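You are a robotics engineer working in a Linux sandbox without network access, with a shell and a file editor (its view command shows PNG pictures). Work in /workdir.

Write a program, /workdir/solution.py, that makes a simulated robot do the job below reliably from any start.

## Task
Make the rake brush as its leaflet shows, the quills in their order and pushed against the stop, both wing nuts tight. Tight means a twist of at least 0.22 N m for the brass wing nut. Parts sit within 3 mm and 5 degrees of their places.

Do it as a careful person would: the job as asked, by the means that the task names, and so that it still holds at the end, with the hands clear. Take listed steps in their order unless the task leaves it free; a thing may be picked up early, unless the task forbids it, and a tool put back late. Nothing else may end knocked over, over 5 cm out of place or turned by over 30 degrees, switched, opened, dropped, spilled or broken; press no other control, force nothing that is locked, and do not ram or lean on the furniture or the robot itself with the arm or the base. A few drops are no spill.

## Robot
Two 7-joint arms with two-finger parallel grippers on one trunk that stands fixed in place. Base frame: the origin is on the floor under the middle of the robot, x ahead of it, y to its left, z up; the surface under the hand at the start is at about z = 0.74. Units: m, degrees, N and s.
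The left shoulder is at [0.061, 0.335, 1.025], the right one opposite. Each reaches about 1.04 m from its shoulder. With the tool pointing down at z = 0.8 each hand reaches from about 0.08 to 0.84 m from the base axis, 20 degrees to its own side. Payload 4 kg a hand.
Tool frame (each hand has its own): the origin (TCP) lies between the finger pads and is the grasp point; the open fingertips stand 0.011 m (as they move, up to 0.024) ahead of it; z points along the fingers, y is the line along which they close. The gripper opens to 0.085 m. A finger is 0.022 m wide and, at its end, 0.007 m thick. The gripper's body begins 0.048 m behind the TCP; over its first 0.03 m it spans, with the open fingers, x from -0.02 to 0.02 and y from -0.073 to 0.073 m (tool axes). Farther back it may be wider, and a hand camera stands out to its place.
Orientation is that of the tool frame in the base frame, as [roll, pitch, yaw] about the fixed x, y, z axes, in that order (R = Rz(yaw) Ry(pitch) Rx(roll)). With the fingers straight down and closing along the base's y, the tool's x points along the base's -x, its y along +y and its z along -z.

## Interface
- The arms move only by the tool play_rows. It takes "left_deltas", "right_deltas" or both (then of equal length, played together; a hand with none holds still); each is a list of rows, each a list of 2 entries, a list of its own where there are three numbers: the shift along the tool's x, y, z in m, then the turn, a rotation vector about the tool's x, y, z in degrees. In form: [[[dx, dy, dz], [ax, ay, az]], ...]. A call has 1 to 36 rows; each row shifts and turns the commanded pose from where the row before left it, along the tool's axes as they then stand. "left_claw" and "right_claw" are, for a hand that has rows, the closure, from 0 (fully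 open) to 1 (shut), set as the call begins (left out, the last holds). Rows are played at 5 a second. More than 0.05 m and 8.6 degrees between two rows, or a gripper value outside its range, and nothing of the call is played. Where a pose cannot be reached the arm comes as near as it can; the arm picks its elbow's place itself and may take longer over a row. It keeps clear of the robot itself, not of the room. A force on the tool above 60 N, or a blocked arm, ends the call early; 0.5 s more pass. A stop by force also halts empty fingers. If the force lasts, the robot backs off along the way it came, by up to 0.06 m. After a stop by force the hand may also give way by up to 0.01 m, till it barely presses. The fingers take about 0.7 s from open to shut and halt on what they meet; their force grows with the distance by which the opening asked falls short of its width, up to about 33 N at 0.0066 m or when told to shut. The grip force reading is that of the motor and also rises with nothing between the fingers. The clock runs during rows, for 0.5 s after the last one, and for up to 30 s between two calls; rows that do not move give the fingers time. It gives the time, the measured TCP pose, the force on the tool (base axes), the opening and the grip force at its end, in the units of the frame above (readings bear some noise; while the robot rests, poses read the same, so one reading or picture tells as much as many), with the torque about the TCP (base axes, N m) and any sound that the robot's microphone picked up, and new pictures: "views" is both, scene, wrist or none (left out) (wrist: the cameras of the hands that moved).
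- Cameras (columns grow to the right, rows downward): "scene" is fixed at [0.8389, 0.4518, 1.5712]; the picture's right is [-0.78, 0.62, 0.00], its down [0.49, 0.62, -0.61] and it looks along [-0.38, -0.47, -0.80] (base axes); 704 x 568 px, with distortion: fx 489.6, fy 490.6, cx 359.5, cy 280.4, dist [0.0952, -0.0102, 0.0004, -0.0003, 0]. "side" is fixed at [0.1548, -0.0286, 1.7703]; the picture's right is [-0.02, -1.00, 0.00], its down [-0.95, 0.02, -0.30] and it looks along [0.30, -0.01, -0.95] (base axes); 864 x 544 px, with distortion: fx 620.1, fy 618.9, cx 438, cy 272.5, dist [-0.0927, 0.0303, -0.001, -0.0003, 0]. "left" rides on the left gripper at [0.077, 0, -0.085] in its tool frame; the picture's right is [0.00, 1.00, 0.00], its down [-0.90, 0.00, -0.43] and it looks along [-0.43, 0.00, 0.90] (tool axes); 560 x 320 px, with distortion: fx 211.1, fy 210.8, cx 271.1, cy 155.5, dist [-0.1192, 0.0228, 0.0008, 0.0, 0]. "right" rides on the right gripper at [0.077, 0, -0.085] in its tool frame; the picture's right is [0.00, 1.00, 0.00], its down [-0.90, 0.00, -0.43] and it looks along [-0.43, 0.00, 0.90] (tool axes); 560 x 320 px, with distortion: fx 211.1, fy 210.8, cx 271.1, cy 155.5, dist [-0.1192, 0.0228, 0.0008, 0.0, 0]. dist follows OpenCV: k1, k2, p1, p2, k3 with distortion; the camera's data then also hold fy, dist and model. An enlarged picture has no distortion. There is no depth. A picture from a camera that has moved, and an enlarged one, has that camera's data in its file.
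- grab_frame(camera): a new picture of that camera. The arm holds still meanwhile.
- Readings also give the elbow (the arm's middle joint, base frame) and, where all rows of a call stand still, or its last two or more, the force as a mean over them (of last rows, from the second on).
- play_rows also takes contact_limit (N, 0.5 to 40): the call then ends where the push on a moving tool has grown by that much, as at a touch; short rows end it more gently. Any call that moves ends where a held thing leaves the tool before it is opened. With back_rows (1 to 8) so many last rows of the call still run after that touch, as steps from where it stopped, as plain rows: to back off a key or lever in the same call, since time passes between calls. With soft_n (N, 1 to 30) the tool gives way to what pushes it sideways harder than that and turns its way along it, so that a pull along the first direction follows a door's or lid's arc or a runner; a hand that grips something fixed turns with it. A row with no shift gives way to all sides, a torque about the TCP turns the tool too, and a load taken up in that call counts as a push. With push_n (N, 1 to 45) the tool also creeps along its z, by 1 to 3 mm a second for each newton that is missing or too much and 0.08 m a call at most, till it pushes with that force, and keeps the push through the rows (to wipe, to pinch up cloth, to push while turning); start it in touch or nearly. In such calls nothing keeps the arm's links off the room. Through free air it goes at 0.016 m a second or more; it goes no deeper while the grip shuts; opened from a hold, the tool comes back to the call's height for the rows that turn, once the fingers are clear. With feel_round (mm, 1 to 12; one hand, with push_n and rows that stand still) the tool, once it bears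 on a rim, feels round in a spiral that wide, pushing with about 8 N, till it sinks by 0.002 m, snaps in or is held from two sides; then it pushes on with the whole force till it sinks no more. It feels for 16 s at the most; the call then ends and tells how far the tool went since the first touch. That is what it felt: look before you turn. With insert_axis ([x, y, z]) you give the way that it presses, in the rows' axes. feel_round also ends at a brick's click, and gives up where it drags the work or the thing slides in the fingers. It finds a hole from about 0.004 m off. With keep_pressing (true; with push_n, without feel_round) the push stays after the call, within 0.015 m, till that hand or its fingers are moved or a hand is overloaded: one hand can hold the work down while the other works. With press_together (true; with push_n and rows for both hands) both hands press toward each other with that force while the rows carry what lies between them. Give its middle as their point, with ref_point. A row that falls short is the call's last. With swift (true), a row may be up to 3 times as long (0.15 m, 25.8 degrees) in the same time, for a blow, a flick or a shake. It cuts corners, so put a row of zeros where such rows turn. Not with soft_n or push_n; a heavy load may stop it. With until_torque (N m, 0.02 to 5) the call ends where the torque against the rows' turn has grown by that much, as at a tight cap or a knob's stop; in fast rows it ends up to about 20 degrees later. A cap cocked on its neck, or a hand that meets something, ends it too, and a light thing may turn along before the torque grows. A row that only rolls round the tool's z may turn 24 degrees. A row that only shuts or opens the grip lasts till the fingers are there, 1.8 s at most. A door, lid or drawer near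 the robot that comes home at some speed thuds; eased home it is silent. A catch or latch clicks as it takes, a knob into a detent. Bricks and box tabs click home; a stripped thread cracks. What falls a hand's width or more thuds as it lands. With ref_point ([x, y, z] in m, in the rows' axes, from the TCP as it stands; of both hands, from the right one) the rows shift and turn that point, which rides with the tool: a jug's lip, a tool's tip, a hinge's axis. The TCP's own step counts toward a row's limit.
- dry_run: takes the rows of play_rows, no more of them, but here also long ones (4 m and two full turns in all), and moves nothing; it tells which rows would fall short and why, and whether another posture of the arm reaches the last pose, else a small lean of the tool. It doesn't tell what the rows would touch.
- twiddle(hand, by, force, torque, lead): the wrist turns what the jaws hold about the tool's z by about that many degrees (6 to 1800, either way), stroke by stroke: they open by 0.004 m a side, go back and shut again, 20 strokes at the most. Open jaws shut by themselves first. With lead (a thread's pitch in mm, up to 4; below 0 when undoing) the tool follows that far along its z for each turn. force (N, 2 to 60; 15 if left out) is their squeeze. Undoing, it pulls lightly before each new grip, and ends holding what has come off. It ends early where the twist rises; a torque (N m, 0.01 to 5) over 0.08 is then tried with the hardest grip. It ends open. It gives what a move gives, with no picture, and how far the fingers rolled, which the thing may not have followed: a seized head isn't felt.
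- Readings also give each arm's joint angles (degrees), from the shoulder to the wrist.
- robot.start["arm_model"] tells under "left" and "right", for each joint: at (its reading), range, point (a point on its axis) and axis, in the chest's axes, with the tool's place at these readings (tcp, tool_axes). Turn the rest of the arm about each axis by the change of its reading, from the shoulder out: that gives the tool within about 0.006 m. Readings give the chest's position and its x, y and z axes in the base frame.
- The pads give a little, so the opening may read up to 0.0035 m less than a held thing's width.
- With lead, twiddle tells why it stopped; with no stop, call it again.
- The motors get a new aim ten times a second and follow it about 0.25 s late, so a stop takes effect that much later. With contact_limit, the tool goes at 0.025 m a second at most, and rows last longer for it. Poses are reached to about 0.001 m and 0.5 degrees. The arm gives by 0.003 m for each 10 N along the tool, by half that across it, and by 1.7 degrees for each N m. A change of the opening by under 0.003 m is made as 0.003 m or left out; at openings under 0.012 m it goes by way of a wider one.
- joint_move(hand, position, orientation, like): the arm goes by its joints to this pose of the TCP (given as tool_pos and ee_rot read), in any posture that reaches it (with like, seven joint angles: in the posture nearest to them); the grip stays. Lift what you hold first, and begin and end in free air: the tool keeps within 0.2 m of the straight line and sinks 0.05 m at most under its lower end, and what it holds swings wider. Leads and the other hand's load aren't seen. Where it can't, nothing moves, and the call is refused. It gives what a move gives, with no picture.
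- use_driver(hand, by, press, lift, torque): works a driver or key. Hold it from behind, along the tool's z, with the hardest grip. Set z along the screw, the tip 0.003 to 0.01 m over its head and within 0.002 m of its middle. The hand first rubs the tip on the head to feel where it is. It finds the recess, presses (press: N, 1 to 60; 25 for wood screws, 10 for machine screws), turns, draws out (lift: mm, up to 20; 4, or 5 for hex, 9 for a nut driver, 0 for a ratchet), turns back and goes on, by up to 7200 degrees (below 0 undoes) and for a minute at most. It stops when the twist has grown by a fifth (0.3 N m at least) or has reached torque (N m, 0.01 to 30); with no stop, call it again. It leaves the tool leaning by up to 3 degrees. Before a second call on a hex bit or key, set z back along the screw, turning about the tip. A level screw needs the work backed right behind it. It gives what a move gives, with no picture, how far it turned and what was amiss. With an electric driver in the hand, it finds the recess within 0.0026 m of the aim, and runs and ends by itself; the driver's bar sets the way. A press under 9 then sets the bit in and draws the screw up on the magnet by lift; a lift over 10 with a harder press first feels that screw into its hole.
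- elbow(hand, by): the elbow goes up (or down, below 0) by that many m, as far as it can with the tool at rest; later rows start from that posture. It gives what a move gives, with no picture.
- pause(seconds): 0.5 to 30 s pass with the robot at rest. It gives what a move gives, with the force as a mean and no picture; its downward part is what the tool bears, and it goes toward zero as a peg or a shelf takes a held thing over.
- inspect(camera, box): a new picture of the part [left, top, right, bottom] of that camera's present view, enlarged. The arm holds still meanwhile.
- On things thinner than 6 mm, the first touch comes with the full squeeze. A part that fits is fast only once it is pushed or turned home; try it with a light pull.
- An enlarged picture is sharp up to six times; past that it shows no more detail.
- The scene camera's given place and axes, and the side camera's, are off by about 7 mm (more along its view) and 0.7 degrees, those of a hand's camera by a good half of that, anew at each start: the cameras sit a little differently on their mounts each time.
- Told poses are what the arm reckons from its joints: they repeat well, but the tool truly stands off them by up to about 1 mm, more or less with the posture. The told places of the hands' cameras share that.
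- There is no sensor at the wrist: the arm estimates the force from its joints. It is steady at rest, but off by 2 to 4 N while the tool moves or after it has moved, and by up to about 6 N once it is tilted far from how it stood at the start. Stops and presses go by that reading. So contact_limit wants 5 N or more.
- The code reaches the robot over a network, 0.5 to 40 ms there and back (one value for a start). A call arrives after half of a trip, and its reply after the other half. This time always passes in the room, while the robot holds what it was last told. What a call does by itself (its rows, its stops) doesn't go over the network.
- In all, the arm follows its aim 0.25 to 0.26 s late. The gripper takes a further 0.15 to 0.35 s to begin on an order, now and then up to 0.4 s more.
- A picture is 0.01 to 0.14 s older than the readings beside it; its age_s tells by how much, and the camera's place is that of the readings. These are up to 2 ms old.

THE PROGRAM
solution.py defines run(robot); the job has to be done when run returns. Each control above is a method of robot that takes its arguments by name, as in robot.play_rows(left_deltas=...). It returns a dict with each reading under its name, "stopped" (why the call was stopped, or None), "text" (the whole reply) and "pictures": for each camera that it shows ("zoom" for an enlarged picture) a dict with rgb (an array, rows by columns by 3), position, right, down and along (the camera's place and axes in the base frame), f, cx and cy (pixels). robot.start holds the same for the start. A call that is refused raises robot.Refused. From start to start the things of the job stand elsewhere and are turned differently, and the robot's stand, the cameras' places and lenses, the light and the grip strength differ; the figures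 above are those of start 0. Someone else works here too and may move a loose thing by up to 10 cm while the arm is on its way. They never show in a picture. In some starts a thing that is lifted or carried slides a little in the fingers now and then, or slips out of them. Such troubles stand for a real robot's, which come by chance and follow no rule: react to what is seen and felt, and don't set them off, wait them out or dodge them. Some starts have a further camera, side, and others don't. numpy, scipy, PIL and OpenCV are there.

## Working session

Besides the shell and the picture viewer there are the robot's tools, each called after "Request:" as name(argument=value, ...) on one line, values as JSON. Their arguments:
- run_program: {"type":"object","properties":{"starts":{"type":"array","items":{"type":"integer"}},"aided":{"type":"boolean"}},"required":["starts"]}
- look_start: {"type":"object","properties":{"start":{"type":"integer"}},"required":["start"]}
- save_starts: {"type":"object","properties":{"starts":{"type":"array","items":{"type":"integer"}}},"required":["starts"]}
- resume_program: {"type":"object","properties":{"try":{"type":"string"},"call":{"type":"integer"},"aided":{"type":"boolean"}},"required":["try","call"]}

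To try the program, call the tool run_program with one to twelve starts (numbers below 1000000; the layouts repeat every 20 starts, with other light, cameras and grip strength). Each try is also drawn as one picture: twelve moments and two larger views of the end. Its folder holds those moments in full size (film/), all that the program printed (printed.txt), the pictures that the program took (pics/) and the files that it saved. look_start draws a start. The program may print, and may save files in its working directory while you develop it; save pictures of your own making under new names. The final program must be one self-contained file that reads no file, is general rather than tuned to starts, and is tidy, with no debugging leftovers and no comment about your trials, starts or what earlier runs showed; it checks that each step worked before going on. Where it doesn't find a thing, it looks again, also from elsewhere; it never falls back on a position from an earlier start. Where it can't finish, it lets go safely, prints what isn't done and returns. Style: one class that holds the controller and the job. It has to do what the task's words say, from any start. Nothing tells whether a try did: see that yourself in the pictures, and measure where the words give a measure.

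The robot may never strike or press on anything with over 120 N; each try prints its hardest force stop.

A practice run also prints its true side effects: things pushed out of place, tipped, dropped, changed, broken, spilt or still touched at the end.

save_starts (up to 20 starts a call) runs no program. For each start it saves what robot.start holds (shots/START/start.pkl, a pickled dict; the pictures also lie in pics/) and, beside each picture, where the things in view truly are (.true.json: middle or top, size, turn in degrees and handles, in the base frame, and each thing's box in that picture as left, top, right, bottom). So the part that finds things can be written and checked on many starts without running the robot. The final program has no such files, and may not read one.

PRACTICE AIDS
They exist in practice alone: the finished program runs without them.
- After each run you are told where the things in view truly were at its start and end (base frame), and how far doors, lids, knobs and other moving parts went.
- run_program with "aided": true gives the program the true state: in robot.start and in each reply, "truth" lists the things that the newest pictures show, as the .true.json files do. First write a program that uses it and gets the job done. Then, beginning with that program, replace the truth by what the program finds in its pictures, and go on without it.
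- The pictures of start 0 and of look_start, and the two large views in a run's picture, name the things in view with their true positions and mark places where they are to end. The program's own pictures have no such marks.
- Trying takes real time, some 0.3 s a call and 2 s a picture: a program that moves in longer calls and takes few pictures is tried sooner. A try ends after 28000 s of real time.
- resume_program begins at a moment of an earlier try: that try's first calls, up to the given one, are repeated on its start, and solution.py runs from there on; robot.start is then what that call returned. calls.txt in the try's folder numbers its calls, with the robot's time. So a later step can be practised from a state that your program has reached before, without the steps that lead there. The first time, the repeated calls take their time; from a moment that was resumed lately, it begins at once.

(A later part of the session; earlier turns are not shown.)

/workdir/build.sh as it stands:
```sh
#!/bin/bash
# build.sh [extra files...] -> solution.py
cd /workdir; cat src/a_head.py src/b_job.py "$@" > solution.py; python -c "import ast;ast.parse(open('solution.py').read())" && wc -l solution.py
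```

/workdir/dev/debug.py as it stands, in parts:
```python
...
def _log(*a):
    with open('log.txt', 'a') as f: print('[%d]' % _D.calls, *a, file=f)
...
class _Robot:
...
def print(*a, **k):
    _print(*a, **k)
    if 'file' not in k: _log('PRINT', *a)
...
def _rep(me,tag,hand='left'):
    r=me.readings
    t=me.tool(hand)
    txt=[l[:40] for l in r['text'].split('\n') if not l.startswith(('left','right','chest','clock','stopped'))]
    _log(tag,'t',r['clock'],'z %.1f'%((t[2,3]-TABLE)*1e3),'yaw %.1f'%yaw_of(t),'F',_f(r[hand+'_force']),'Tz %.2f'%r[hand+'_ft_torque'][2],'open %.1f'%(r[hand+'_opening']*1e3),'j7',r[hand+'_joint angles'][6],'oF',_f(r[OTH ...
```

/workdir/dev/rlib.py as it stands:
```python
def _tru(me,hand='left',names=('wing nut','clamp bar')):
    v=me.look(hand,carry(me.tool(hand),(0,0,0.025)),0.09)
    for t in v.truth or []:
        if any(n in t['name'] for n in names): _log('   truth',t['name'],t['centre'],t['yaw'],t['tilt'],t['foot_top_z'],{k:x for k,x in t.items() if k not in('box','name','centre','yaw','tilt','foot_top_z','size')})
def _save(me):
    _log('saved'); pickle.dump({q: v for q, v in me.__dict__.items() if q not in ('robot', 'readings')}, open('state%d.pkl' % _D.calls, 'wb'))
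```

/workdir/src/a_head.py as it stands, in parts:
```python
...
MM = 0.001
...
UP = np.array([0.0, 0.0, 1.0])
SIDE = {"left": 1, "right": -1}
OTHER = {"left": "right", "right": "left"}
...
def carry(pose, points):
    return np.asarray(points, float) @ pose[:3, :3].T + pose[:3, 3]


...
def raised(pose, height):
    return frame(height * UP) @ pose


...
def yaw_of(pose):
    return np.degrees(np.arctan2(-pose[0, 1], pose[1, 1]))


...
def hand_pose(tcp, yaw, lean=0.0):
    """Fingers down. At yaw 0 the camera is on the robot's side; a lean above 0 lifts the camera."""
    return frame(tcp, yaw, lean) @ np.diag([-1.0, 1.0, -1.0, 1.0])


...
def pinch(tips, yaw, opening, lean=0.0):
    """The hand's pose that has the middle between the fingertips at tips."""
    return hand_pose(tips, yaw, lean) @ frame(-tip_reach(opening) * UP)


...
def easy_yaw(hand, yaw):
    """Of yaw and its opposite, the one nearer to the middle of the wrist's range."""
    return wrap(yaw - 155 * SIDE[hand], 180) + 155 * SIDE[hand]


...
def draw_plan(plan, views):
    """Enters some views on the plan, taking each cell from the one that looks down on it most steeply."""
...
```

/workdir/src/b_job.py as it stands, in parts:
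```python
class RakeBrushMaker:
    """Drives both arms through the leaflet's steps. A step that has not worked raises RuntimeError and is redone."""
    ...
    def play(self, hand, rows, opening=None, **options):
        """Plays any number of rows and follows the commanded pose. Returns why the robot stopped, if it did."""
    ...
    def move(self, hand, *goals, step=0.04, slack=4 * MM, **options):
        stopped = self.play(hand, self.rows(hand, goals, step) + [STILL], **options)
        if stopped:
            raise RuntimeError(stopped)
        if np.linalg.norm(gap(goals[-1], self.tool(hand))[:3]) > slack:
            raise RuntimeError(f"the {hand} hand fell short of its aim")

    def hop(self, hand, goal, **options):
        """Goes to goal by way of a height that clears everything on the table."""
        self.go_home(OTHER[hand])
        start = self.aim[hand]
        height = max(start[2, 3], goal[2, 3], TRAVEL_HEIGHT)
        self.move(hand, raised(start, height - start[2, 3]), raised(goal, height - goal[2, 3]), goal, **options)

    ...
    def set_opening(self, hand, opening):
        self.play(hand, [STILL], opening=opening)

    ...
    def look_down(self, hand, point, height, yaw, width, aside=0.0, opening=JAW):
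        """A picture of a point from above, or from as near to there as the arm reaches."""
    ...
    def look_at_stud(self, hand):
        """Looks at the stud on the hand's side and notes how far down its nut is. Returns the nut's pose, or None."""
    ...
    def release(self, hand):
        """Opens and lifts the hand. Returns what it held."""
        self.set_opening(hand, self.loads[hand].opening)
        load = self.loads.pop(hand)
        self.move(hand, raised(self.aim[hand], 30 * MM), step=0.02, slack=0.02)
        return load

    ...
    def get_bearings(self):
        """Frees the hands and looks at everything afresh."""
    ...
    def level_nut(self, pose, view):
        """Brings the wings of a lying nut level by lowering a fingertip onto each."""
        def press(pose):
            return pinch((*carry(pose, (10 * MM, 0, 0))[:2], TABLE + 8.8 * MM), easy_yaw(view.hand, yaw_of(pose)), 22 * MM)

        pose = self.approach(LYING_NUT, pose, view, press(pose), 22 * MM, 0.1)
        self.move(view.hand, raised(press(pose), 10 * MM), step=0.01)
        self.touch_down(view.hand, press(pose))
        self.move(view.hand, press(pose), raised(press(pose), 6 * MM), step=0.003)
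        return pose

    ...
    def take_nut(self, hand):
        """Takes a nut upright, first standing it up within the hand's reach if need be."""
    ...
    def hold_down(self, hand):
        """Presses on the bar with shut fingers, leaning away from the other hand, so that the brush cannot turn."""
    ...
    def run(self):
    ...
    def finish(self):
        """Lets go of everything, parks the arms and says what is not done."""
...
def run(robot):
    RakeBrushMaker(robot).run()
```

```bash
cd /workdir && python - <<'P'
b=open('src/b_job.py').read()
b=b.replace('''        self.move(view.hand, press(pose), raised(press(pose), 6 * MM), step=0.003)
''','''        self.move(view.hand, raised(press(pose), 12 * MM), step=0.01)
''')
open('src/b_job.py','w').write(b)
P
cat > dev/x1.py <<'E'
def _layout(robot):
    known = {4: [0.5211, 0.1564], 8: [0.5111, 0.1849], 5: [0.5288, 0.1257], 7: [0.4558, 0.0603], 12: [0.535, 0.0948], 13: [0.5328, 0.1036], 14: [0.4394, 0.1348], 16: [0.5073, 0.1944], 2: [0.5035, 0.2064], 0: [0.4437, 0.1198]}
    return next((k for k, p in known.items() if np.abs(np.array(robot.start['left_tool_pos'][:2]) - p).max() < 2e-4), None)
def _drop_nuts(me, seed, n=9):
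    rng = np.random.default_rng(seed)
    me.get_bearings()
    for i in range(n):
        hand = ('left', 'right')[i % 2]
        for me.retries in range(4):
            try:
                me.take_nut(hand); break
            except RuntimeError as e:
                print('Setback', i, e); me.get_bearings()
        else: return
        me.retries = 0
        spot = carry(me.paddle, (-0.13 * SIDE[hand], -0.1, 0))
        me.hop(hand, hand_pose(spot + rng.uniform(0.07, 0.1) * UP, 180 + rng.uniform(-60, 60), rng.uniform(0, 45)))
        _log('DROP', i)
        me.release(hand)
        v = me.look_down(hand, spot, 0.3, 180, 0.66); draw_plan(me.plan, [v])
        for t in v.truth or []:
            if 'wing nut' in t['name']: _log('   truth', t['centre'], t['yaw'], t['tilt'], t['foot_top_z'])
def _reverse(me):
    for hand in SIDE:
        _tru(me, hand)
    for hand in SIDE:
        me.hold_down(OTHER[hand])
        nut = me.look_at_stud(hand)
        grasp = pinch(carry(nut, 5 * MM * UP), easy_yaw(hand, yaw_of(nut) + 90), 14 * MM)
        me.move(hand, raised(grasp, 30 * MM)); me.move(hand, grasp, step=0.01, contact_limit=10)
        me.loads[hand] = SimpleNamespace(opening=46 * MM, origin=None)
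        me.set_opening(hand, 0); _rep(me, 'gripped', hand)
        for i in range(16):
            me.play(hand, [[[0, 0, 0], [0, 0, -1.5]]] * 2); _rep(me, 'back', hand)
        me.release(hand); me.release(OTHER[hand]); me.look_at_stud(hand)
def _main(robot):
    me = RakeBrushMaker(_Robot(robot)); k = _layout(robot); _log('layout', k)
    if k in (4, 8): _drop_nuts(me, k); me.finish()
    else:
        me.run()
        if k in (5, 7) and len(me.tight) == 2: _reverse(me); me.finish()
E
./build.sh dev/debug.py dev/rlib.py dev/x1.py
```

```text
1234 solution.py
```

Request:
run_program(starts=[4,8,5,7,21,23,26,29,30,31,35,39], aided=true)

```text
start 4: the program ran to its end; ended at 780 s after 383 calls; force stops 0; side effects: none; picture: runs/024_start4/film.png
truly, at the start (base frame, m): rake brush paddle middle [0.483, -0.037, 0.764], turned -101.0 degrees; pine needle quill middle [0.427, -0.256, 0.752], turned -4.0 degrees; flax quill middle [0.579, -0.266, 0.752], turned -4.0 degrees; iris leaf quill middle [0.351, -0.251, 0.752], turned -4.0 degrees; coconut fibre quill middle [0.541, -0.263, 0.752], turned -4.0 degrees; iris leaf quill middle [0.465, -0.259, 0.752], turned -4.0 degrees; flax quill middle [0.391, -0.254, 0.752], turned 176.0 degrees; pine needle quill middle [0.504, -0.261, 0.752], turned 176.0 degrees; cork strip middle [0.529, 0.167, 0.755], turned 0.0 degrees; red clamp bar middle [0.496, 0.296, 0.746], turned -42.0 degrees; brass wing nut middle [0.352, 0.13, 0.747], turned 39.0 degrees; brass wing nut middle [0.426, -0.144, 0.749], turned -36.0 degrees; bar rest middle [0.529, 0.195, 0.746], turned -90.0 degrees; quill rest middle [0.467, -0.232, 0.745], turned -94.0 degrees; rake brush leaflet middle [0.781, 0.047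, 0.873], turned -96.0 degrees; purple paint pan middle [0.557, -0.498, 0.748], turned -90.0 degrees
truly, at the end (base frame, m): rake brush paddle middle [0.483, -0.037, 0.764], turned -101.0 degrees; pine needle quill middle [0.426, -0.256, 0.752], turned -4.0 degrees; flax quill middle [0.577, -0.266, 0.752], turned -4.0 degrees; iris leaf quill middle [0.35, -0.25, 0.752], turned -4.0 degrees; coconut fibre quill middle [0.539, -0.263, 0.752], turned -4.0 degrees; iris leaf quill middle [0.464, -0.258, 0.752], turned -4.0 degrees; flax quill middle [0.389, -0.254, 0.752], turned 177.0 degrees; pine needle quill middle [0.503, -0.261, 0.752], turned 176.0 degrees; cork strip middle [0.529, 0.167, 0.755], turned 0.0 degrees; red clamp bar middle [0.496, 0.296, 0.746], turned -42.0 degrees; brass wing nut middle [0.493, 0.131, 0.747], turned 118.0 degrees; brass wing nut middle [0.412, -0.17, 0.747], turned -87.0 degrees; purple paint pan middle [0.557, -0.498, 0.748], turned -90.0 degrees; brown paint pan middle [0.557, -0.558, 0.748], turned -90.0 degrees; red paint pan middle [0.557, -0.618, 0.748], turned -90.0 degrees; black paint pan middle [0.619, -0.498, 0.748], turned -90.0 degrees
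Setback 2 the wing nut does not stay upright
Setback 3 the tilted wing nut is not well between the fingers
Setback 5 the wing nut does not stay upright
Setback 5 the wing nut does not stay upright
Setback 5 the wing nut does not stay upright
Setback 5 the wing nut does not stay upright
Not done: laying the pine quill; laying the flax quill; laying the iris quill; laying the coconut quill; laying the iris quill; laying the flax quill; laying the pine quill; laying the cork strip; laying the red clamp bar; tightening the left wing nut; tightening the right wing nut

start 8: the program ran to its end; ended at 575 s after 327 calls; force stops 0; side effects: none; picture: runs/024_start8/film.png
truly, at the start (base frame, m): rake brush paddle middle [0.518, 0.03, 0.764], turned -94.0 degrees; pine needle quill middle [0.382, -0.249, 0.752], turned 0.0 degrees; flax quill middle [0.534, -0.249, 0.752], turned 0.0 degrees; iris leaf quill middle [0.306, -0.25, 0.752], turned 0.0 degrees; coconut fibre quill middle [0.496, -0.249, 0.752], turned 0.0 degrees; iris leaf quill middle [0.42, -0.249, 0.752], turned 0.0 degrees; flax quill middle [0.346, -0.25, 0.752], turned -180.0 degrees; pine needle quill middle [0.46, -0.249, 0.752], turned -180.0 degrees; cork strip middle [0.423, 0.215, 0.755], turned -5.0 degrees; red clamp bar middle [0.573, 0.355, 0.746], turned -5.0 degrees; brass wing nut middle [0.358, 0.051, 0.749], turned -94.0 degrees; brass wing nut middle [0.304, 0.026, 0.749], turned -71.0 degrees; bar rest middle [0.425, 0.243, 0.746], turned -95.0 degrees; quill rest middle [0.421, -0.223, 0.745], turned -90.0 degrees; rake brush leaflet middle [0.77, 0.095, 0.873], turned -82.0 degrees; purple paint pan middle [0.507, -0.448, 0.748], turned -90.0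 degrees
truly, at the end (base frame, m): rake brush paddle middle [0.49, 0.007, 0.764], turned -84.0 degrees; pine needle quill middle [0.382, -0.249, 0.752], turned 0.0 degrees; flax quill middle [0.534, -0.249, 0.752], turned 0.0 degrees; iris leaf quill middle [0.306, -0.25, 0.752], turned 0.0 degrees; coconut fibre quill middle [0.496, -0.249, 0.752], turned 0.0 degrees; iris leaf quill middle [0.42, -0.249, 0.752], turned 0.0 degrees; flax quill middle [0.346, -0.25, 0.752], turned -180.0 degrees; pine needle quill middle [0.46, -0.249, 0.752], turned -180.0 degrees; cork strip middle [0.423, 0.215, 0.755], turned -5.0 degrees; red clamp bar middle [0.573, 0.355, 0.746], turned -5.0 degrees; brass wing nut middle [0.467, 0.13, 0.747], turned -119.0 degrees; brass wing nut middle [0.487, -0.125, 0.749], turned -115.0 degrees; brown paint pan middle [0.507, -0.508, 0.748], turned -90.0 degrees; purple paint pan middle [0.507, -0.448, 0.748], turned -90.0 degrees; red paint pan middle [0.507, -0.568, 0.748], turned -90.0 degrees; yellow paint pan middle [0.569, -0.508, 0.748], turned -90.0 degrees
Setback 4 the wing nut does not stay upright
Setback 4 the wing nut does not stay upright
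Setback 4 the wing nut does not stay upright
Setback 4 the wing nut does not stay upright
Not done: laying the pine quill; laying the flax quill; laying the iris quill; laying the coconut quill; laying the iris quill; laying the flax quill; laying the pine quill; laying the cork strip; laying the red clamp bar; tightening the left wing nut; tightening the right wing nut

start 5: the program ran to its end; ended at 1219 s after 638 calls; force stops 0; side effects: none; picture: runs/024_start5/film.png
truly, at the start (base frame, m): rake brush paddle middle [0.516, -0.033, 0.764], turned 158.0 degrees; pine needle quill middle [0.477, -0.249, 0.752], turned 0.0 degrees; flax quill middle [0.629, -0.25, 0.752], turned 0.0 degrees; iris leaf quill middle [0.401, -0.249, 0.752], turned 0.0 degrees; coconut fibre quill middle [0.591, -0.25, 0.752], turned 0.0 degrees; iris leaf quill middle [0.515, -0.249, 0.752], turned 0.0 degrees; flax quill middle [0.44, -0.249, 0.752], turned 180.0 degrees; pine needle quill middle [0.554, -0.249, 0.752], turned 180.0 degrees; cork strip middle [0.444, 0.165, 0.755], turned 10.0 degrees; red clamp bar middle [0.453, 0.279, 0.754], turned -34.0 degrees; brass wing nut middle [0.343, 0.084, 0.747], turned 59.0 degrees; brass wing nut middle [0.325, -0.152, 0.747], turned 57.0 degrees; bar rest middle [0.439, 0.192, 0.746], turned -80.0 degrees; quill rest middle [0.515, -0.223, 0.745], turned -90.0 degrees; purple paint pan middle [0.557, -0.498, 0.748], turned -90.0 degrees; rake brush leaflet middle [0.843, -0.038, 0.873], turned -77.0 degrees
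truly, at the end (base frame, m): rake brush paddle middle [0.431, -0.03, 0.764], turned -110.0 degrees; pine needle quill middle [0.549, 0.008, 0.756], turned 70.0 degrees; flax quill middle [0.504, -0.113, 0.756], turned 70.0 degrees; iris leaf quill middle [0.513, -0.089, 0.756], turned 70.0 degrees; coconut fibre quill middle [0.522, -0.065, 0.756], turned 70.0 degrees; iris leaf quill middle [0.531, -0.04, 0.756], turned 70.0 degrees; flax quill middle [0.54, -0.016, 0.756], turned 70.0 degrees; pine needle quill middle [0.496, -0.138, 0.756], turned 70.0 degrees; cork strip middle [0.493, -0.054, 0.765], turned -110.0 degrees; red clamp bar middle [0.492, -0.053, 0.774], turned -110.0 degrees; brass wing nut middle [0.527, 0.041, 0.788], turned 117.0 degrees; brass wing nut middle [0.457, -0.147, 0.789], turned 118.0 degrees; purple paint pan middle [0.557, -0.498, 0.748], turned -90.0 degrees; brown paint pan middle [0.557, -0.558, 0.748], turned -90.0 degrees; red paint pan middle [0.557, -0.618, 0.748], turned -90.0 degrees; black paint pan middle [0.619, -0.498, 0.748], turned -90.0 degrees
Setback: the coconut quill has shifted in the hand
Setback: the lying wing nut is not where it was
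Setback: the wing nut does not stay upright
Setback: the wing nut does not stay upright
The rake brush is made.
The rake brush is made.

start 7: the program ran to its end; ended at 880 s after 472 calls; force stops 0; side effects: none; picture: runs/024_start7/film.png
truly, at the start (base frame, m): rake brush paddle middle [0.494, -0.066, 0.764], turned -5.0 degrees; pine needle quill middle [0.431, -0.339, 0.752], turned -7.0 degrees; flax quill middle [0.582, -0.356, 0.752], turned -7.0 degrees; iris leaf quill middle [0.356, -0.33, 0.752], turned -7.0 degrees; coconut fibre quill middle [0.544, -0.352, 0.752], turned -7.0 degrees; iris leaf quill middle [0.469, -0.343, 0.752], turned -7.0 degrees; flax quill middle [0.395, -0.335, 0.752], turned 173.0 degrees; pine needle quill middle [0.508, -0.348, 0.752], turned 173.0 degrees; cork strip middle [0.469, 0.118, 0.755], turned -1.0 degrees; red clamp bar middle [0.505, 0.265, 0.753], turned -59.0 degrees; brass wing nut middle [0.336, 0.042, 0.747], turned 132.0 degrees; brass wing nut middle [0.344, -0.056, 0.747], turned -82.0 degrees; quill rest middle [0.473, -0.317, 0.745], turned -97.0 degrees; bar rest middle [0.469, 0.146, 0.746], turned -91.0 degrees; purple paint pan middle [0.557, -0.548, 0.748], turned -90.0 degrees; black paint pan middle [0.619, -0.548, 0.748], turned -90.0 degrees
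truly, at the end (base frame, m): rake brush paddle middle [0.47, -0.066, 0.764], turned -73.0 degrees; pine needle quill middle [0.54, 0.036, 0.756], turned 107.0 degrees; flax quill middle [0.578, -0.088, 0.756], turned 107.0 degrees; iris leaf quill middle [0.571, -0.063, 0.756], turned 107.0 degrees; coconut fibre quill middle [0.563, -0.038, 0.756], turned 107.0 degrees; iris leaf quill middle [0.555, -0.013, 0.756], turned 107.0 degrees; flax quill middle [0.548, 0.011, 0.756], turned -73.0 degrees; pine needle quill middle [0.586, -0.113, 0.756], turned 107.0 degrees; cork strip middle [0.532, -0.047, 0.765], turned -73.0 degrees; red clamp bar middle [0.533, -0.047, 0.774], turned -73.0 degrees; brass wing nut middle [0.502, 0.048, 0.788], turned -17.0 degrees; brass wing nut middle [0.561, -0.143, 0.789], turned 154.0 degrees; purple paint pan middle [0.557, -0.548, 0.748], turned -90.0 degrees; red t-shirt middle [0.54, 0.621, 0.756], its own corners (two of the hem, then the upper outer ends) [[0.467, 0.572, 0.742], [0.643, 0.504, 0.752], [0.623, 0.608, 0.749], [0.561, 0.731, 0.741]], the middle of its top edge [0.625, 0.578, 0.746], 36% lying open; quill rest middle [0.463, -0.316, 0.745], turned -96.0 degrees; brown paint pan middle [0.557, -0.608, 0.748], turned -90.0 degrees
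Not done: laying the cork strip; laying the red clamp bar
Not done: laying the cork strip; laying the red clamp bar

start 21: the program ran to its end; ended at 861 s after 439 calls; force stops 0; side effects: none; picture: runs/024_start21/film.png
truly, at the start (base frame, m): rake brush paddle middle [0.417, -0.01, 0.764], turned -92.0 degrees; pine needle quill middle [0.417, -0.248, 0.752], turned 1.0 degrees; flax quill middle [0.569, -0.246, 0.752], turned 1.0 degrees; iris leaf quill middle [0.341, -0.249, 0.752], turned 1.0 degrees; coconut fibre quill middle [0.531, -0.247, 0.752], turned 1.0 degrees; iris leaf quill middle [0.455, -0.247, 0.752], turned 1.0 degrees; flax quill middle [0.381, -0.248, 0.752], turned -179.0 degrees; pine needle quill middle [0.495, -0.247, 0.752], turned -179.0 degrees; cork strip middle [0.474, 0.233, 0.755], turned 2.0 degrees; red clamp bar middle [0.565, 0.037, 0.746], turned -84.0 degrees; brass wing nut middle [0.389, 0.139, 0.747], turned -142.0 degrees; brass wing nut middle [0.276, -0.13, 0.747], turned 53.0 degrees; rake brush leaflet middle [0.771, 0.045, 0.873], turned -77.0 degrees; bar rest middle [0.473, 0.261, 0.746], turned -88.0 degrees; quill rest middle [0.455, -0.221, 0.745], turned -89.0 degrees; purple paint pan middle [0.507, -0.448, 0.748], turned -90.0 degrees
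truly, at the end (base frame, m): rake brush paddle middle [0.361, -0.03, 0.764], turned -85.0 degrees; pine needle quill middle [0.45, 0.055, 0.756], turned 95.0 degrees; flax quill middle [0.461, -0.074, 0.756], turned 95.0 degrees; iris leaf quill middle [0.459, -0.048, 0.756], turned 95.0 degrees; coconut fibre quill middle [0.457, -0.022, 0.756], turned 95.0 degrees; iris leaf quill middle [0.455, 0.003, 0.756], turned 95.0 degrees; flax quill middle [0.452, 0.029, 0.756], turned -85.0 degrees; pine needle quill middle [0.464, -0.099, 0.756], turned 95.0 degrees; cork strip middle [0.424, -0.025, 0.765], turned -85.0 degrees; red clamp bar middle [0.424, -0.026, 0.774], turned -85.0 degrees; brass wing nut middle [0.416, 0.075, 0.788], turned -59.0 degrees; brass wing nut middle [0.433, -0.124, 0.789], turned 92.0 degrees; brown paint pan middle [0.507, -0.508, 0.748], turned -90.0 degrees; purple paint pan middle [0.507, -0.448, 0.748], turned -90.0 degrees; red paint pan middle [0.507, -0.568, 0.748], turned -90.0 degrees; yellow paint pan middle [0.569, -0.508, 0.748], turned -90.0 degrees
Setback: the left hand fell short of its aim
Setback: the left hand fell short of its aim
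The rake brush is made.

start 23: the program ran to its end; ended at 915 s after 443 calls; force stops 0; side effects: none; picture: runs/024_start23/film.png
truly, at the start (base frame, m): rake brush paddle middle [0.439, -0.121, 0.764], turned -91.0 degrees; pine needle quill middle [0.386, -0.38, 0.752], turned -3.0 degrees; flax quill middle [0.537, -0.389, 0.752], turned -3.0 degrees; iris leaf quill middle [0.31, -0.376, 0.752], turned -3.0 degrees; coconut fibre quill middle [0.5, -0.387, 0.752], turned -3.0 degrees; iris leaf quill middle [0.424, -0.382, 0.752], turned -3.0 degrees; flax quill middle [0.349, -0.378, 0.752], turned 177.0 degrees; pine needle quill middle [0.463, -0.385, 0.752], turned 177.0 degrees; cork strip middle [0.459, 0.069, 0.755], turned -9.0 degrees; red clamp bar middle [0.52, 0.164, 0.746], turned 17.0 degrees; brass wing nut middle [0.291, -0.055, 0.747], turned -72.0 degrees; brass wing nut middle [0.294, -0.201, 0.747], turned -40.0 degrees; quill rest middle [0.426, -0.356, 0.745], turned -93.0 degrees; bar rest middle [0.463, 0.096, 0.746], turned -99.0 degrees; purple paint pan middle [0.507, -0.598, 0.748], turned -90.0 degrees; black paint pan middle [0.569, -0.598, 0.748], turned -90.0 degrees
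truly, at the end (base frame, m): rake brush paddle middle [0.428, -0.12, 0.764], turned -94.0 degrees; pine needle quill middle [0.519, -0.205, 0.756], turned -94.0 degrees; flax quill middle [0.529, -0.076, 0.756], turned -95.0 degrees; iris leaf quill middle [0.522, -0.153, 0.756], turned -94.0 degrees; coconut fibre quill middle [0.524, -0.128, 0.756], turned -94.0 degrees; iris leaf quill middle [0.526, -0.102, 0.756], turned -94.0 degrees; flax quill middle [0.52, -0.179, 0.756], turned -94.0 degrees; pine needle quill middle [0.53, -0.05, 0.756], turned -94.0 degrees; cork strip middle [0.491, -0.126, 0.765], turned -94.0 degrees; red clamp bar middle [0.492, -0.125, 0.774], turned -94.0 degrees; brass wing nut middle [0.5, -0.025, 0.788], turned -66.0 degrees; brass wing nut middle [0.485, -0.225, 0.789], turned -93.0 degrees; red t-shirt middle [0.49, 0.571, 0.756], its own corners (two of the hem, then the upper outer ends) [[0.417, 0.522, 0.742], [0.593, 0.454, 0.752], [0.573, 0.558, 0.749], [0.511, 0.681, 0.741]], the middle of its top edge [0.575, 0.528, 0.746], 36% lying open; quill rest middle [0.43, -0.356, 0.745], turned -93.0 degrees; purple paint pan middle [0.507, -0.598, 0.748], turned -90.0 degrees; black paint pan middle [0.569, -0.598, 0.748], turned -90.0 degrees
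Setback: the right hand fell short of its aim
Setback: the right hand fell short of its aim
The rake brush is made.

start 26: the program ran to its end; ended at 829 s after 421 calls; force stops 0; side effects: none; picture: runs/024_start26/film.png
truly, at the start (base frame, m): rake brush paddle middle [0.59, -0.006, 0.764], turned -7.0 degrees; pine needle quill middle [0.502, -0.26, 0.752], turned -5.0 degrees; flax quill middle [0.654, -0.273, 0.752], turned -5.0 degrees; iris leaf quill middle [0.426, -0.253, 0.752], turned -5.0 degrees; coconut fibre quill middle [0.616, -0.269, 0.752], turned -5.0 degrees; iris leaf quill middle [0.54, -0.263, 0.752], turned -5.0 degrees; flax quill middle [0.466, -0.257, 0.752], turned 175.0 degrees; pine needle quill middle [0.579, -0.266, 0.752], turned 175.0 degrees; cork strip middle [0.609, 0.184, 0.755], turned 6.0 degrees; red clamp bar middle [0.603, 0.24, 0.758], turned 6.0 degrees; brass wing nut middle [0.419, 0.073, 0.747], turned 52.0 degrees; brass wing nut middle [0.426, 0.003, 0.747], turned -76.0 degrees; bar rest middle [0.606, 0.212, 0.746], turned -84.0 degrees; quill rest middle [0.543, -0.237, 0.745], turned -95.0 degrees; rake brush leaflet middle [0.872, -0.008, 0.873], turned -98.0 degrees
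truly, at the end (base frame, m): rake brush paddle middle [0.529, -0.024, 0.764], turned -74.0 degrees; pine needle quill middle [0.6, 0.078, 0.756], turned -74.0 degrees; flax quill middle [0.637, -0.047, 0.756], turned 107.0 degrees; iris leaf quill middle [0.629, -0.022, 0.756], turned 106.0 degrees; coconut fibre quill middle [0.622, 0.003, 0.756], turned 106.0 degrees; iris leaf quill middle [0.615, 0.028, 0.756], turned 106.0 degrees; flax quill middle [0.608, 0.053, 0.756], turned -74.0 degrees; pine needle quill middle [0.644, -0.071, 0.756], turned -74.0 degrees; cork strip middle [0.591, -0.005, 0.765], turned -74.0 degrees; red clamp bar middle [0.591, -0.006, 0.774], turned -74.0 degrees; brass wing nut middle [0.563, 0.09, 0.789], turned -53.0 degrees; brass wing nut middle [0.62, -0.102, 0.788], turned 41.0 degrees; purple paint pan middle [0.607, -0.498, 0.748], turned -90.0 degrees; brown paint pan middle [0.607, -0.558, 0.748], turned -90.0 degrees; red paint pan middle [0.607, -0.618, 0.748], turned -90.0 degrees; red t-shirt middle [0.589, 0.672, 0.756], its own corners (two of the hem, then the upper outer ends) [[0.517, 0.622, 0.742], [0.693, 0.555, 0.752], [0.673, 0.658, 0.749], [0.611, 0.781, 0.741]], the middle of its top edge [0.674, 0.629, 0.746], 36% lying open
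Setback: stopped in row 4 (right hand): the held thing left the tool; the commanded pose is now the measured one
The rake brush is made.

start 29: the program ran to its end; ended at 769 s after 392 calls; force stops 0; side effects: none; picture: runs/024_start29/film.png
truly, at the start (base frame, m): rake brush paddle middle [0.641, 0.014, 0.764], turned -94.0 degrees; pine needle quill middle [0.593, -0.24, 0.752], turned 14.0 degrees; flax quill middle [0.741, -0.205, 0.752], turned 14.0 degrees; iris leaf quill middle [0.52, -0.258, 0.752], turned 14.0 degrees; coconut fibre quill middle [0.704, -0.214, 0.752], turned 14.0 degrees; iris leaf quill middle [0.63, -0.231, 0.752], turned 14.0 degrees; flax quill middle [0.558, -0.249, 0.752], turned -166.0 degrees; pine needle quill middle [0.669, -0.222, 0.752], turned -166.0 degrees; cork strip middle [0.684, 0.19, 0.755], turned 7.0 degrees; red clamp bar middle [0.615, 0.349, 0.746], turned 41.0 degrees; brass wing nut middle [0.449, 0.167, 0.747], turned 51.0 degrees; brass wing nut middle [0.446, -0.024, 0.749], turned -56.0 degrees; bar rest middle [0.681, 0.218, 0.746], turned -83.0 degrees; quill rest middle [0.625, -0.205, 0.745], turned -76.0 degrees; purple paint pan middle [0.657, -0.448, 0.748], turned -90.0 degrees; black paint pan middle [0.719, -0.448, 0.748], turned -90.0 degrees
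truly, at the end (base frame, m): rake brush paddle middle [0.52, 0.032, 0.764], turned -103.0 degrees; pine needle quill middle [0.597, -0.065, 0.756], turned -103.0 degrees; flax quill middle [0.603, -0.039, 0.756], turned -103.0 degrees; iris leaf quill middle [0.608, -0.014, 0.756], turned -103.0 degrees; coconut fibre quill middle [0.614, 0.012, 0.756], turned -103.0 degrees; iris leaf quill middle [0.62, 0.036, 0.756], turned -103.0 degrees; flax quill middle [0.625, 0.061, 0.756], turned -103.0 degrees; pine needle quill middle [0.631, 0.086, 0.756], turned -103.0 degrees; cork strip middle [0.582, 0.018, 0.765], turned -103.0 degrees; red clamp bar middle [0.583, 0.019, 0.774], turned -103.0 degrees; brass wing nut middle [0.605, 0.116, 0.788], turned -56.0 degrees; brass wing nut middle [0.561, -0.079, 0.789], turned -100.0 degrees; brown paint pan middle [0.657, -0.508, 0.748], turned -90.0 degrees; purple paint pan middle [0.657, -0.448, 0.748], turned -90.0 degrees; red paint pan middle [0.657, -0.568, 0.748], turned -90.0 degrees; yellow paint pan middle [0.719, -0.508, 0.748], turned -90.0 degrees
The rake brush is made.

start 30: the program ran to its end; ended at 867 s after 426 calls; force stops 0; side effects: none; picture: runs/024_start30/film.png
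truly, at the start (base frame, m): rake brush paddle middle [0.579, -0.098, 0.764], turned -83.0 degrees; pine needle quill middle [0.596, -0.307, 0.752], turned -1.0 degrees; flax quill middle [0.748, -0.309, 0.752], turned -1.0 degrees; iris leaf quill middle [0.52, -0.305, 0.752], turned -1.0 degrees; coconut fibre quill middle [0.71, -0.309, 0.752], turned -1.0 degrees; iris leaf quill middle [0.634, -0.307, 0.752], turned -1.0 degrees; flax quill middle [0.56, -0.306, 0.752], turned 179.0 degrees; pine needle quill middle [0.674, -0.308, 0.752], turned 179.0 degrees; cork strip middle [0.67, 0.096, 0.755], turned 20.0 degrees; red clamp bar middle [0.644, 0.191, 0.746], turned 18.0 degrees; brass wing nut middle [0.459, 0.11, 0.747], turned 69.0 degrees; brass wing nut middle [0.434, -0.078, 0.747], turned 95.0 degrees; bar rest middle [0.66, 0.123, 0.746], turned -70.0 degrees; quill rest middle [0.636, -0.281, 0.745], turned -91.0 degrees; purple paint pan middle [0.657, -0.548, 0.748], turned -90.0 degrees; black paint pan middle [0.719, -0.548, 0.748], turned -90.0 degrees
truly, at the end (base frame, m): rake brush paddle middle [0.519, -0.116, 0.764], turned -70.0 degrees; pine needle quill middle [0.583, -0.011, 0.756], turned 110.0 degrees; flax quill middle [0.628, -0.133, 0.756], turned 110.0 degrees; iris leaf quill middle [0.601, -0.06, 0.756], turned 110.0 degrees; coconut fibre quill middle [0.61, -0.084, 0.756], turned 110.0 degrees; iris leaf quill middle [0.619, -0.109, 0.756], turned 110.0 degrees; flax quill middle [0.592, -0.035, 0.756], turned -70.0 degrees; pine needle quill middle [0.637, -0.157, 0.756], turned -69.0 degrees; cork strip middle [0.579, -0.095, 0.765], turned -70.0 degrees; red clamp bar middle [0.579, -0.095, 0.774], turned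 -70.0 degrees; brass wing nut middle [0.614, -0.189, 0.788], turned 27.0 degrees; brass wing nut middle [0.545, -0.001, 0.789], turned -33.0 degrees; purple paint pan middle [0.657, -0.548, 0.748], turned -90.0 degrees; red t-shirt middle [0.639, 0.622, 0.756], its own corners (two of the hem, then the upper outer ends) [[0.567, 0.572, 0.742], [0.743, 0.505, 0.752], [0.723, 0.608, 0.749], [0.661, 0.731, 0.741]], the middle of its top edge [0.724, 0.579, 0.746], 36% lying open; brown paint pan middle [0.657, -0.608, 0.748], turned -90.0 degrees; quill rest middle [0.636, -0.281, 0.745], turned -91.0 degrees
Setback: the left hand fell short of its aim
The rake brush is made.

start 31: the program ran to its end; ended at 787 s after 392 calls; force stops 0; side effects: none; picture: runs/024_start31/film.png
truly, at the start (base frame, m): rake brush paddle middle [0.579, -0.099, 0.764], turned 93.0 degrees; pine needle quill middle [0.51, -0.348, 0.752], turned 2.0 degrees; flax quill middle [0.662, -0.344, 0.752], turned 2.0 degrees; iris leaf quill middle [0.434, -0.351, 0.752], turned 2.0 degrees; coconut fibre quill middle [0.624, -0.345, 0.752], turned 2.0 degrees; iris leaf quill middle [0.548, -0.347, 0.752], turned 2.0 degrees; flax quill middle [0.474, -0.349, 0.752], turned -178.0 degrees; pine needle quill middle [0.588, -0.346, 0.752], turned -178.0 degrees; cork strip middle [0.453, 0.101, 0.755], turned 11.0 degrees; red clamp bar middle [0.542, 0.244, 0.746], turned 139.0 degrees; brass wing nut middle [0.346, -0.086, 0.749], turned -60.0 degrees; brass wing nut middle [0.409, -0.169, 0.747], turned -90.0 degrees; bar rest middle [0.448, 0.129, 0.746], turned -79.0 degrees; quill rest middle [0.548, -0.321, 0.745], turned -88.0 degrees; purple paint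 pan middle [0.557, -0.548, 0.748], turned -90.0 degrees; black paint pan middle [0.619, -0.548, 0.748], turned -90.0 degrees
truly, at the end (base frame, m): rake brush paddle middle [0.456, -0.068, 0.764], turned -113.0 degrees; pine needle quill middle [0.577, -0.035, 0.756], turned 66.0 degrees; flax quill middle [0.526, -0.155, 0.756], turned -114.0 degrees; iris leaf quill middle [0.535, -0.131, 0.756], turned -113.0 degrees; coconut fibre quill middle [0.545, -0.107, 0.756], turned -113.0 degrees; iris leaf quill middle [0.555, -0.083, 0.756], turned -114.0 degrees; flax quill middle [0.566, -0.059, 0.756], turned -113.0 degrees; pine needle quill middle [0.516, -0.179, 0.756], turned -113.0 degrees; cork strip middle [0.515, -0.094, 0.765], turned -114.0 degrees; red clamp bar middle [0.515, -0.094, 0.774], turned 67.0 degrees; brass wing nut middle [0.555, -0.002, 0.788], turned 100.0 degrees; brass wing nut middle [0.476, -0.186, 0.789], turned 69.0 degrees; purple paint pan middle [0.557, -0.548, 0.748], turned -90.0 degrees; red t-shirt middle [0.539, 0.621, 0.756], its own corners (two of the hem, then the upper outer ends) [[0.467, 0.572, 0.742], [0.643, 0.505, 0.752], [0.623, 0.608, 0.749], [0.561, 0.731, 0.741]], the middle of its top edge [0.624, 0.579, 0.746], 36% lying open; brown paint pan middle [0.557, -0.608, 0.748], turned -90.0 degrees; black paint pan middle [0.619, -0.548, 0.748], turned -90.0 degrees
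The rake brush is made.

start 35: the program ran to its end; ended at 881 s after 447 calls; force stops 0; side effects: none; picture: runs/024_start35/film.png
truly, at the start (base frame, m): rake brush paddle middle [0.498, -0.095, 0.764], turned -79.0 degrees; pine needle quill middle [0.43, -0.334, 0.752], turned -1.0 degrees; flax quill middle [0.582, -0.337, 0.752], turned -1.0 degrees; iris leaf quill middle [0.354, -0.332, 0.752], turned -1.0 degrees; coconut fibre quill middle [0.544, -0.336, 0.752], turned -1.0 degrees; iris leaf quill middle [0.468, -0.334, 0.752], turned -1.0 degrees; flax quill middle [0.394, -0.333, 0.752], turned 179.0 degrees; pine needle quill middle [0.508, -0.335, 0.752], turned 179.0 degrees; cork strip middle [0.476, 0.112, 0.755], turned -2.0 degrees; red clamp bar middle [0.483, 0.205, 0.753], turned -152.0 degrees; brass wing nut middle [0.344, -0.01, 0.747], turned -148.0 degrees; brass wing nut middle [0.344, -0.22, 0.747], turned -138.0 degrees; bar rest middle [0.477, 0.14, 0.746], turned -92.0 degrees; purple paint pan middle [0.557, -0.548, 0.748], turned -90.0 degrees; quill rest middle [0.47, -0.308, 0.745], turned -91.0 degrees; black paint pan middle [0.619, -0.548, 0.748], turned -90.0 degrees
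truly, at the end (base frame, m): rake brush paddle middle [0.458, -0.095, 0.764], turned -85.0 degrees; pine needle quill middle [0.548, -0.01, 0.756], turned 94.0 degrees; flax quill middle [0.558, -0.139, 0.756], turned 95.0 degrees; iris leaf quill middle [0.556, -0.113, 0.756], turned 95.0 degrees; coconut fibre quill middle [0.554, -0.088, 0.756], turned 95.0 degrees; iris leaf quill middle [0.552, -0.062, 0.756], turned 95.0 degrees; flax quill middle [0.55, -0.036, 0.756], turned -85.0 degrees; pine needle quill middle [0.56, -0.165, 0.756], turned 95.0 degrees; cork strip middle [0.522, -0.09, 0.765], turned -85.0 degrees; red clamp bar middle [0.521, -0.09, 0.774], turned 95.0 degrees; brass wing nut middle [0.514, 0.01, 0.788], turned -72.0 degrees; brass wing nut middle [0.53, -0.19, 0.789], turned 92.0 degrees; purple paint pan middle [0.557, -0.548, 0.748], turned -90.0 degrees; red t-shirt middle [0.539, 0.621, 0.756], its own corners (two of the hem, then the upper outer ends) [[0.467, 0.572, 0.742], [0.643, 0.505, 0.752], [0.623, 0.608, 0.749], [0.561, 0.731, 0.741]], the middle of its top edge [0.624, 0.579, 0.746], 36% lying open; quill rest middle [0.467, -0.308, 0.745], turned -91.0 degrees; brown paint pan middle [0.557, -0.608, 0.748], turned -90.0 degrees
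Setback: the pine quill has shifted in the hand
Setback: stopped in row 5 (left hand): the held thing left the tool; the commanded pose is now the measured one
The rake brush is made.

start 39: the program ran to its end; ended at 760 s after 387 calls; force stops 0; side effects: none; picture: runs/024_start39/film.png
truly, at the start (base frame, m): rake brush paddle middle [0.49, 0.013, 0.764], turned -97.0 degrees; pine needle quill middle [0.441, -0.244, 0.752], turned 0.0 degrees; flax quill middle [0.593, -0.244, 0.752], turned 0.0 degrees; iris leaf quill middle [0.365, -0.244, 0.752], turned 0.0 degrees; coconut fibre quill middle [0.555, -0.244, 0.752], turned 0.0 degrees; iris leaf quill middle [0.479, -0.244, 0.752], turned 0.0 degrees; flax quill middle [0.404, -0.244, 0.752], turned 180.0 degrees; pine needle quill middle [0.518, -0.244, 0.752], turned 180.0 degrees; cork strip middle [0.574, 0.232, 0.755], turned 1.0 degrees; red clamp bar middle [0.575, 0.306, 0.758], turned 9.0 degrees; brass wing nut middle [0.341, 0.045, 0.747], turned 73.0 degrees; brass wing nut middle [0.353, -0.061, 0.747], turned -85.0 degrees; bar rest middle [0.573, 0.26, 0.746], turned -89.0 degrees; quill rest middle [0.48, -0.217, 0.745], turned -90.0 degrees; purple paint pan middle [0.557, -0.448, 0.748], turned -90.0 degrees; black paint pan middle [0.619, -0.448, 0.748], turned -90.0 degrees
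truly, at the end (base frame, m): rake brush paddle middle [0.48, 0.019, 0.764], turned -100.0 degrees; pine needle quill middle [0.562, -0.074, 0.756], turned -100.0 degrees; flax quill middle [0.584, 0.053, 0.756], turned -100.0 degrees; iris leaf quill middle [0.571, -0.023, 0.756], turned -100.0 degrees; coconut fibre quill middle [0.575, 0.002, 0.756], turned -100.0 degrees; iris leaf quill middle [0.579, 0.027, 0.756], turned -100.0 degrees; flax quill middle [0.566, -0.049, 0.756], turned -100.0 degrees; pine needle quill middle [0.588, 0.078, 0.756], turned -100.0 degrees; cork strip middle [0.543, 0.008, 0.765], turned -100.0 degrees; red clamp bar middle [0.543, 0.008, 0.774], turned -100.0 degrees; brass wing nut middle [0.561, 0.106, 0.788], turned -63.0 degrees; brass wing nut middle [0.526, -0.091, 0.789], turned 82.0 degrees; brown paint pan middle [0.557, -0.508, 0.748], turned -90.0 degrees; purple paint pan middle [0.557, -0.448, 0.748], turned -90.0 degrees; red paint pan middle [0.557, -0.568, 0.748], turned -90.0 degrees; yellow paint pan middle [0.619, -0.508, 0.748], turned -90.0 degrees
The rake brush is made.
```

```bash
cd /workdir
cp solution.py dev/sol_024.py; for s in 5 7; do echo "--- $s"; sed -n '/PRINT \(The rake\|Not done\)/,$p' runs/024_start$s/log.txt | grep "back\|gripped\|truth\|levels" | cut -c1-150 | awk '/back/{printf "%s/%s ", $8,$14; next}{print "\n" $0}' ; done
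```

```text
--- 5

[571]    truth red clamp bar [0.49, -0.052, 0.774] -110.0 0 [0.768, 0.78] {}

[571]    truth brass wing nut [0.525, 0.041, 0.788] 89.0 0 [0.779, 0.797] {}

[571]    truth brass wing nut [0.457, -0.147, 0.789] 72.0 0 [0.78, 0.798] {}

[572]    truth red clamp bar [0.49, -0.052, 0.774] -110.0 0 [0.768, 0.78] {}

[572]    truth brass wing nut [0.525, 0.041, 0.788] 89.0 0 [0.779, 0.797] {}

[572]    truth brass wing nut [0.457, -0.147, 0.789] 72.0 0 [0.78, 0.798] {}

[577] levels {'left': np.float64(38.44208968896812), 'right': np.float64(39.680794096437545)}

[580] gripped t 1140.1 z 68.1 yaw 88.9 F -1.5 2.1 0.1 Tz 0.15 open 14.0 j7 38.4 oF -3.2 0.5 13.2
91.4/0.02 94.6/0.07 97.8/0.03 100.6/0.04 103.5/-0.04 106.5/-0.02 109.6/-0.05 112.5/-0.04 115.3/0.01 118.3/-0.04 121.6/-0.12 124.6/-0.04 127.3/-0.04 130.6/-0.04 133.6/0.00 136.5/-0.03 
[604] levels {'left': np.float64(38.839847423018384), 'right': np.float64(39.680794096437545)}

[609] levels {'left': np.float64(38.839847423018384), 'right': np.float64(39.20199026647264)}

[612] gripped t 1183.4 z 69.2 yaw -107.4 F -1.2 -1.1 1.9 Tz 0.10 open 14.0 j7 46.2 oF -2.4 4.3 13.6
-104.5/0.11 -101.6/0.13 -98.7/0.13 -95.9/0.12 -92.7/0.11 -89.7/0.10 -86.5/0.07 -83.6/0.11 -80.9/0.12 -77.7/0.16 -74.8/0.15 -71.8/0.19 -68.6/0.17 -65.7/0.12 -62.6/0.13 -59.7/0.08 
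[636] levels {'left': np.float64(38.839847423018384), 'right': np.float64(39.60213488921382)}
--- 7

[405]    truth red clamp bar [0.531, -0.047, 0.774] -73.0 0 [0.768, 0.78] {}

[405]    truth brass wing nut [0.502, 0.049, 0.788] -49.0 0 [0.779, 0.797] {}

[405]    truth brass wing nut [0.561, -0.142, 0.789] 107.0 0 [0.78, 0.798] {}

[406]    truth red clamp bar [0.531, -0.047, 0.774] -73.0 0 [0.768, 0.78] {}

[406]    truth brass wing nut [0.502, 0.049, 0.788] -49.0 0 [0.779, 0.797] {}

[406]    truth brass wing nut [0.561, -0.142, 0.789] 107.0 0 [0.78, 0.798] {}

[411] levels {'left': np.float64(38.188953224732366), 'right': np.float64(39.341509696918855)}

[414] gripped t 803.7 z 67.6 yaw 131.6 F 2.9 -0.7 -0.3 Tz 0.19 open 14.1 j7 18.6 oF -0.8 -2.3 13.2
134.2/-0.04 137.5/-0.13 140.2/-0.10 143.3/0.00 146.2/-0.03 149.3/0.16 152.3/0.00 155.3/0.06 158.2/0.08 161.2/-0.16 164.2/0.08 167.2/-0.05 170.2/0.10 173.4/0.07 176.4/0.00 179.3/-0.12 
[438] levels {'left': np.float64(39.14874602175911), 'right': np.float64(39.341509696918855)}

[443] levels {'left': np.float64(39.14874602175911), 'right': np.float64(39.38070219445478)}

[446] gripped t 846.1 z 69.7 yaw -72.2 F 1.7 -1.7 1.6 Tz 0.05 open 14.1 j7 63.8 oF -1.1 1.0 13.4
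-69.4/-0.07 -66.4/-0.10 -63.2/-0.05 -60.3/-0.06 -57.4/-0.13 -54.2/-0.16 -51.2/-0.08 -48.3/-0.17 -45.1/-0.03 -42.2/-0.14 -39.0/-0.14 -36.3/-0.01 -33.1/-0.11 -30.3/-0.23 -27.1/-0.08 -24.2/-0.08 
[470] levels {'left': np.float64(39.14874602175911), 'right': np.float64(39.1911042443378)}
```

```bash
cd /workdir
cat > sb.sh <<'E'
#!/bin/bash
# sb.sh run [before]: context of each setback
cd /workdir; grep -v "fit[0-9].*share 0.[0-3].*" runs/$1/log.txt | grep -B${2:-4} "PRINT Setback" | cut -c1-${3:-165}
E
chmod +x sb.sh; for s in 21 23 30; do echo "=== $s"; ./sb.sh 024_start$s 3; for n in $(grep "fell short" runs/024_start$s/log.txt | sed 's/\[\([0-9]*\)\].*/\1/'); do sed -n "/^\[$n\]/,/^\[$((n+1))\]/p" runs/024_start$s/text.txt | grep "play_rows\|tool_pos\|ee_rot\|joint angles\|reach\|short" | head -6 | cut -c1-220; done; done
```

```text
=== 21
[180] opening left 0.0 -> 34.0
[183] move left miss 0.7 -0.1 -0.4 -0.1 0.0 -0.0 F 3.3 0.6 3.4 j -40 112 -81 144 133 51 -27
[184] opening left 46.0 -> 46.4
[186] PRINT Setback: the left hand fell short of its aim
[186] == get_bearings
[187] PRINT Setback: the left hand fell short of its aim
[186] play_rows {'left_deltas': 9, 'left_claw': 0.0} 
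left_tool_pos: [0.3215, 0.0418, 0.7979]
left_ee_rot: [179.9, -55.0, -81.8]
left_joint angles: [-38.0, 109.0, -87.3, 145.0, 127.5, 53.9, -29.2]
left hand out of reach, approached as far as the arm can: row 1 (row 1: joint 4 at its end (1 is at the shoulder); short by 0.037 m and 0.0 degrees)
right_tool_pos: [0.4197, -0.48, 0.9994]
[187] play_rows {'left_deltas': 20, 'left_claw': 0.0} 
left_tool_pos: [0.3236, 0.0416, 0.8214]
left_ee_rot: [180.0, -54.9, -82.4]
left_joint angles: [-37.0, 100.0, -87.0, 145.0, 126.3, 47.9, -35.0]
left hand out of reach, approached as far as the arm can: row 1 (row 1: joint 4 at its end (1 is at the shoulder); short by 0.012 m and 0.0 degrees)
right_tool_pos: [0.4197, -0.4799, 0.9994]
=== 23
[196] fit117 lying wing nut views [196] share 0.98 d 1.8 1.3 0.0 -1.0 0.0 0.3 at 299.8 -194.3 7.0 yaw -129.7 lean -0.0 roll -1.0
[196] fit118 tilted wing nut views [196] share 0.45 d 1.7 0.8 0.0 0.0 0.0 -3.9 at 299.5 -195.8 11.1 yaw -133.9 lean 0.0 roll 0.0
[196] == stand_nut lying wing nut
[197] PRINT Setback: the right hand fell short of its aim
--
[218] == start_nut right
[220] fit147 lying wing nut views [220] share 0.82 d 0.3 -3.6 0.0 -2.3 -0.0 0.8 at 299.1 -193.9 7.0 yaw -129.2 lean -0.0 roll -2.3
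[220] == stand_nut lying wing nut
[221] PRINT Setback: the right hand fell short of its aim
[197] play_rows {'right_deltas': 28, 'right_claw': 0.45882352941176474} 
left_tool_pos: [0.42, 0.4802, 0.9998]
left_ee_rot: [179.9, -0.2, -59.9]
left_joint angles: [-34.5, 14.7, -14.5, 98.9, 3.7, 66.9, 78.8]
right_tool_pos: [0.2899, -0.2063, 0.8418]
right_ee_rot: [180.0, 13.0, -115.1]
[221] play_rows {'right_deltas': 27, 'right_claw': 0.45882352941176474} 
left_tool_pos: [0.4201, 0.4801, 1.0001]
left_ee_rot: [-180.0, -0.2, -60.1]
left_joint angles: [-35.2, 14.7, -15.4, 98.9, 4.0, 66.9, 78.8]
right_tool_pos: [0.2927, -0.2156, 0.8421]
right_ee_rot: [-180.0, 13.3, -114.9]
=== 30
[240] fit136 wing nut views [240] share 0.93 d -0.0 0.0 2.0 0.0 0.0 -17.6 at 612.5 -187.2 44.5 yaw 63.8 lean 0.0 roll 0.0
[240] levels {'left': np.float64(44.722232434488475), 'right': np.float64(44.45619871322282)}
[240] == screw_down right 41
[243] PRINT Setback: the left hand fell short of its aim
[243] play_rows {'left_deltas': 20, 'left_claw': 1.0} 
left_tool_pos: [0.5401, -0.0188, 0.8387]
left_ee_rot: [-180.0, -35.0, -69.1]
left_joint angles: [2.4, 45.4, -32.9, 103.1, -11.2, 11.6, 57.9]
right_tool_pos: [0.4202, -0.48, 1.0001]
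right_ee_rot: [179.9, -0.1, 59.8]
```

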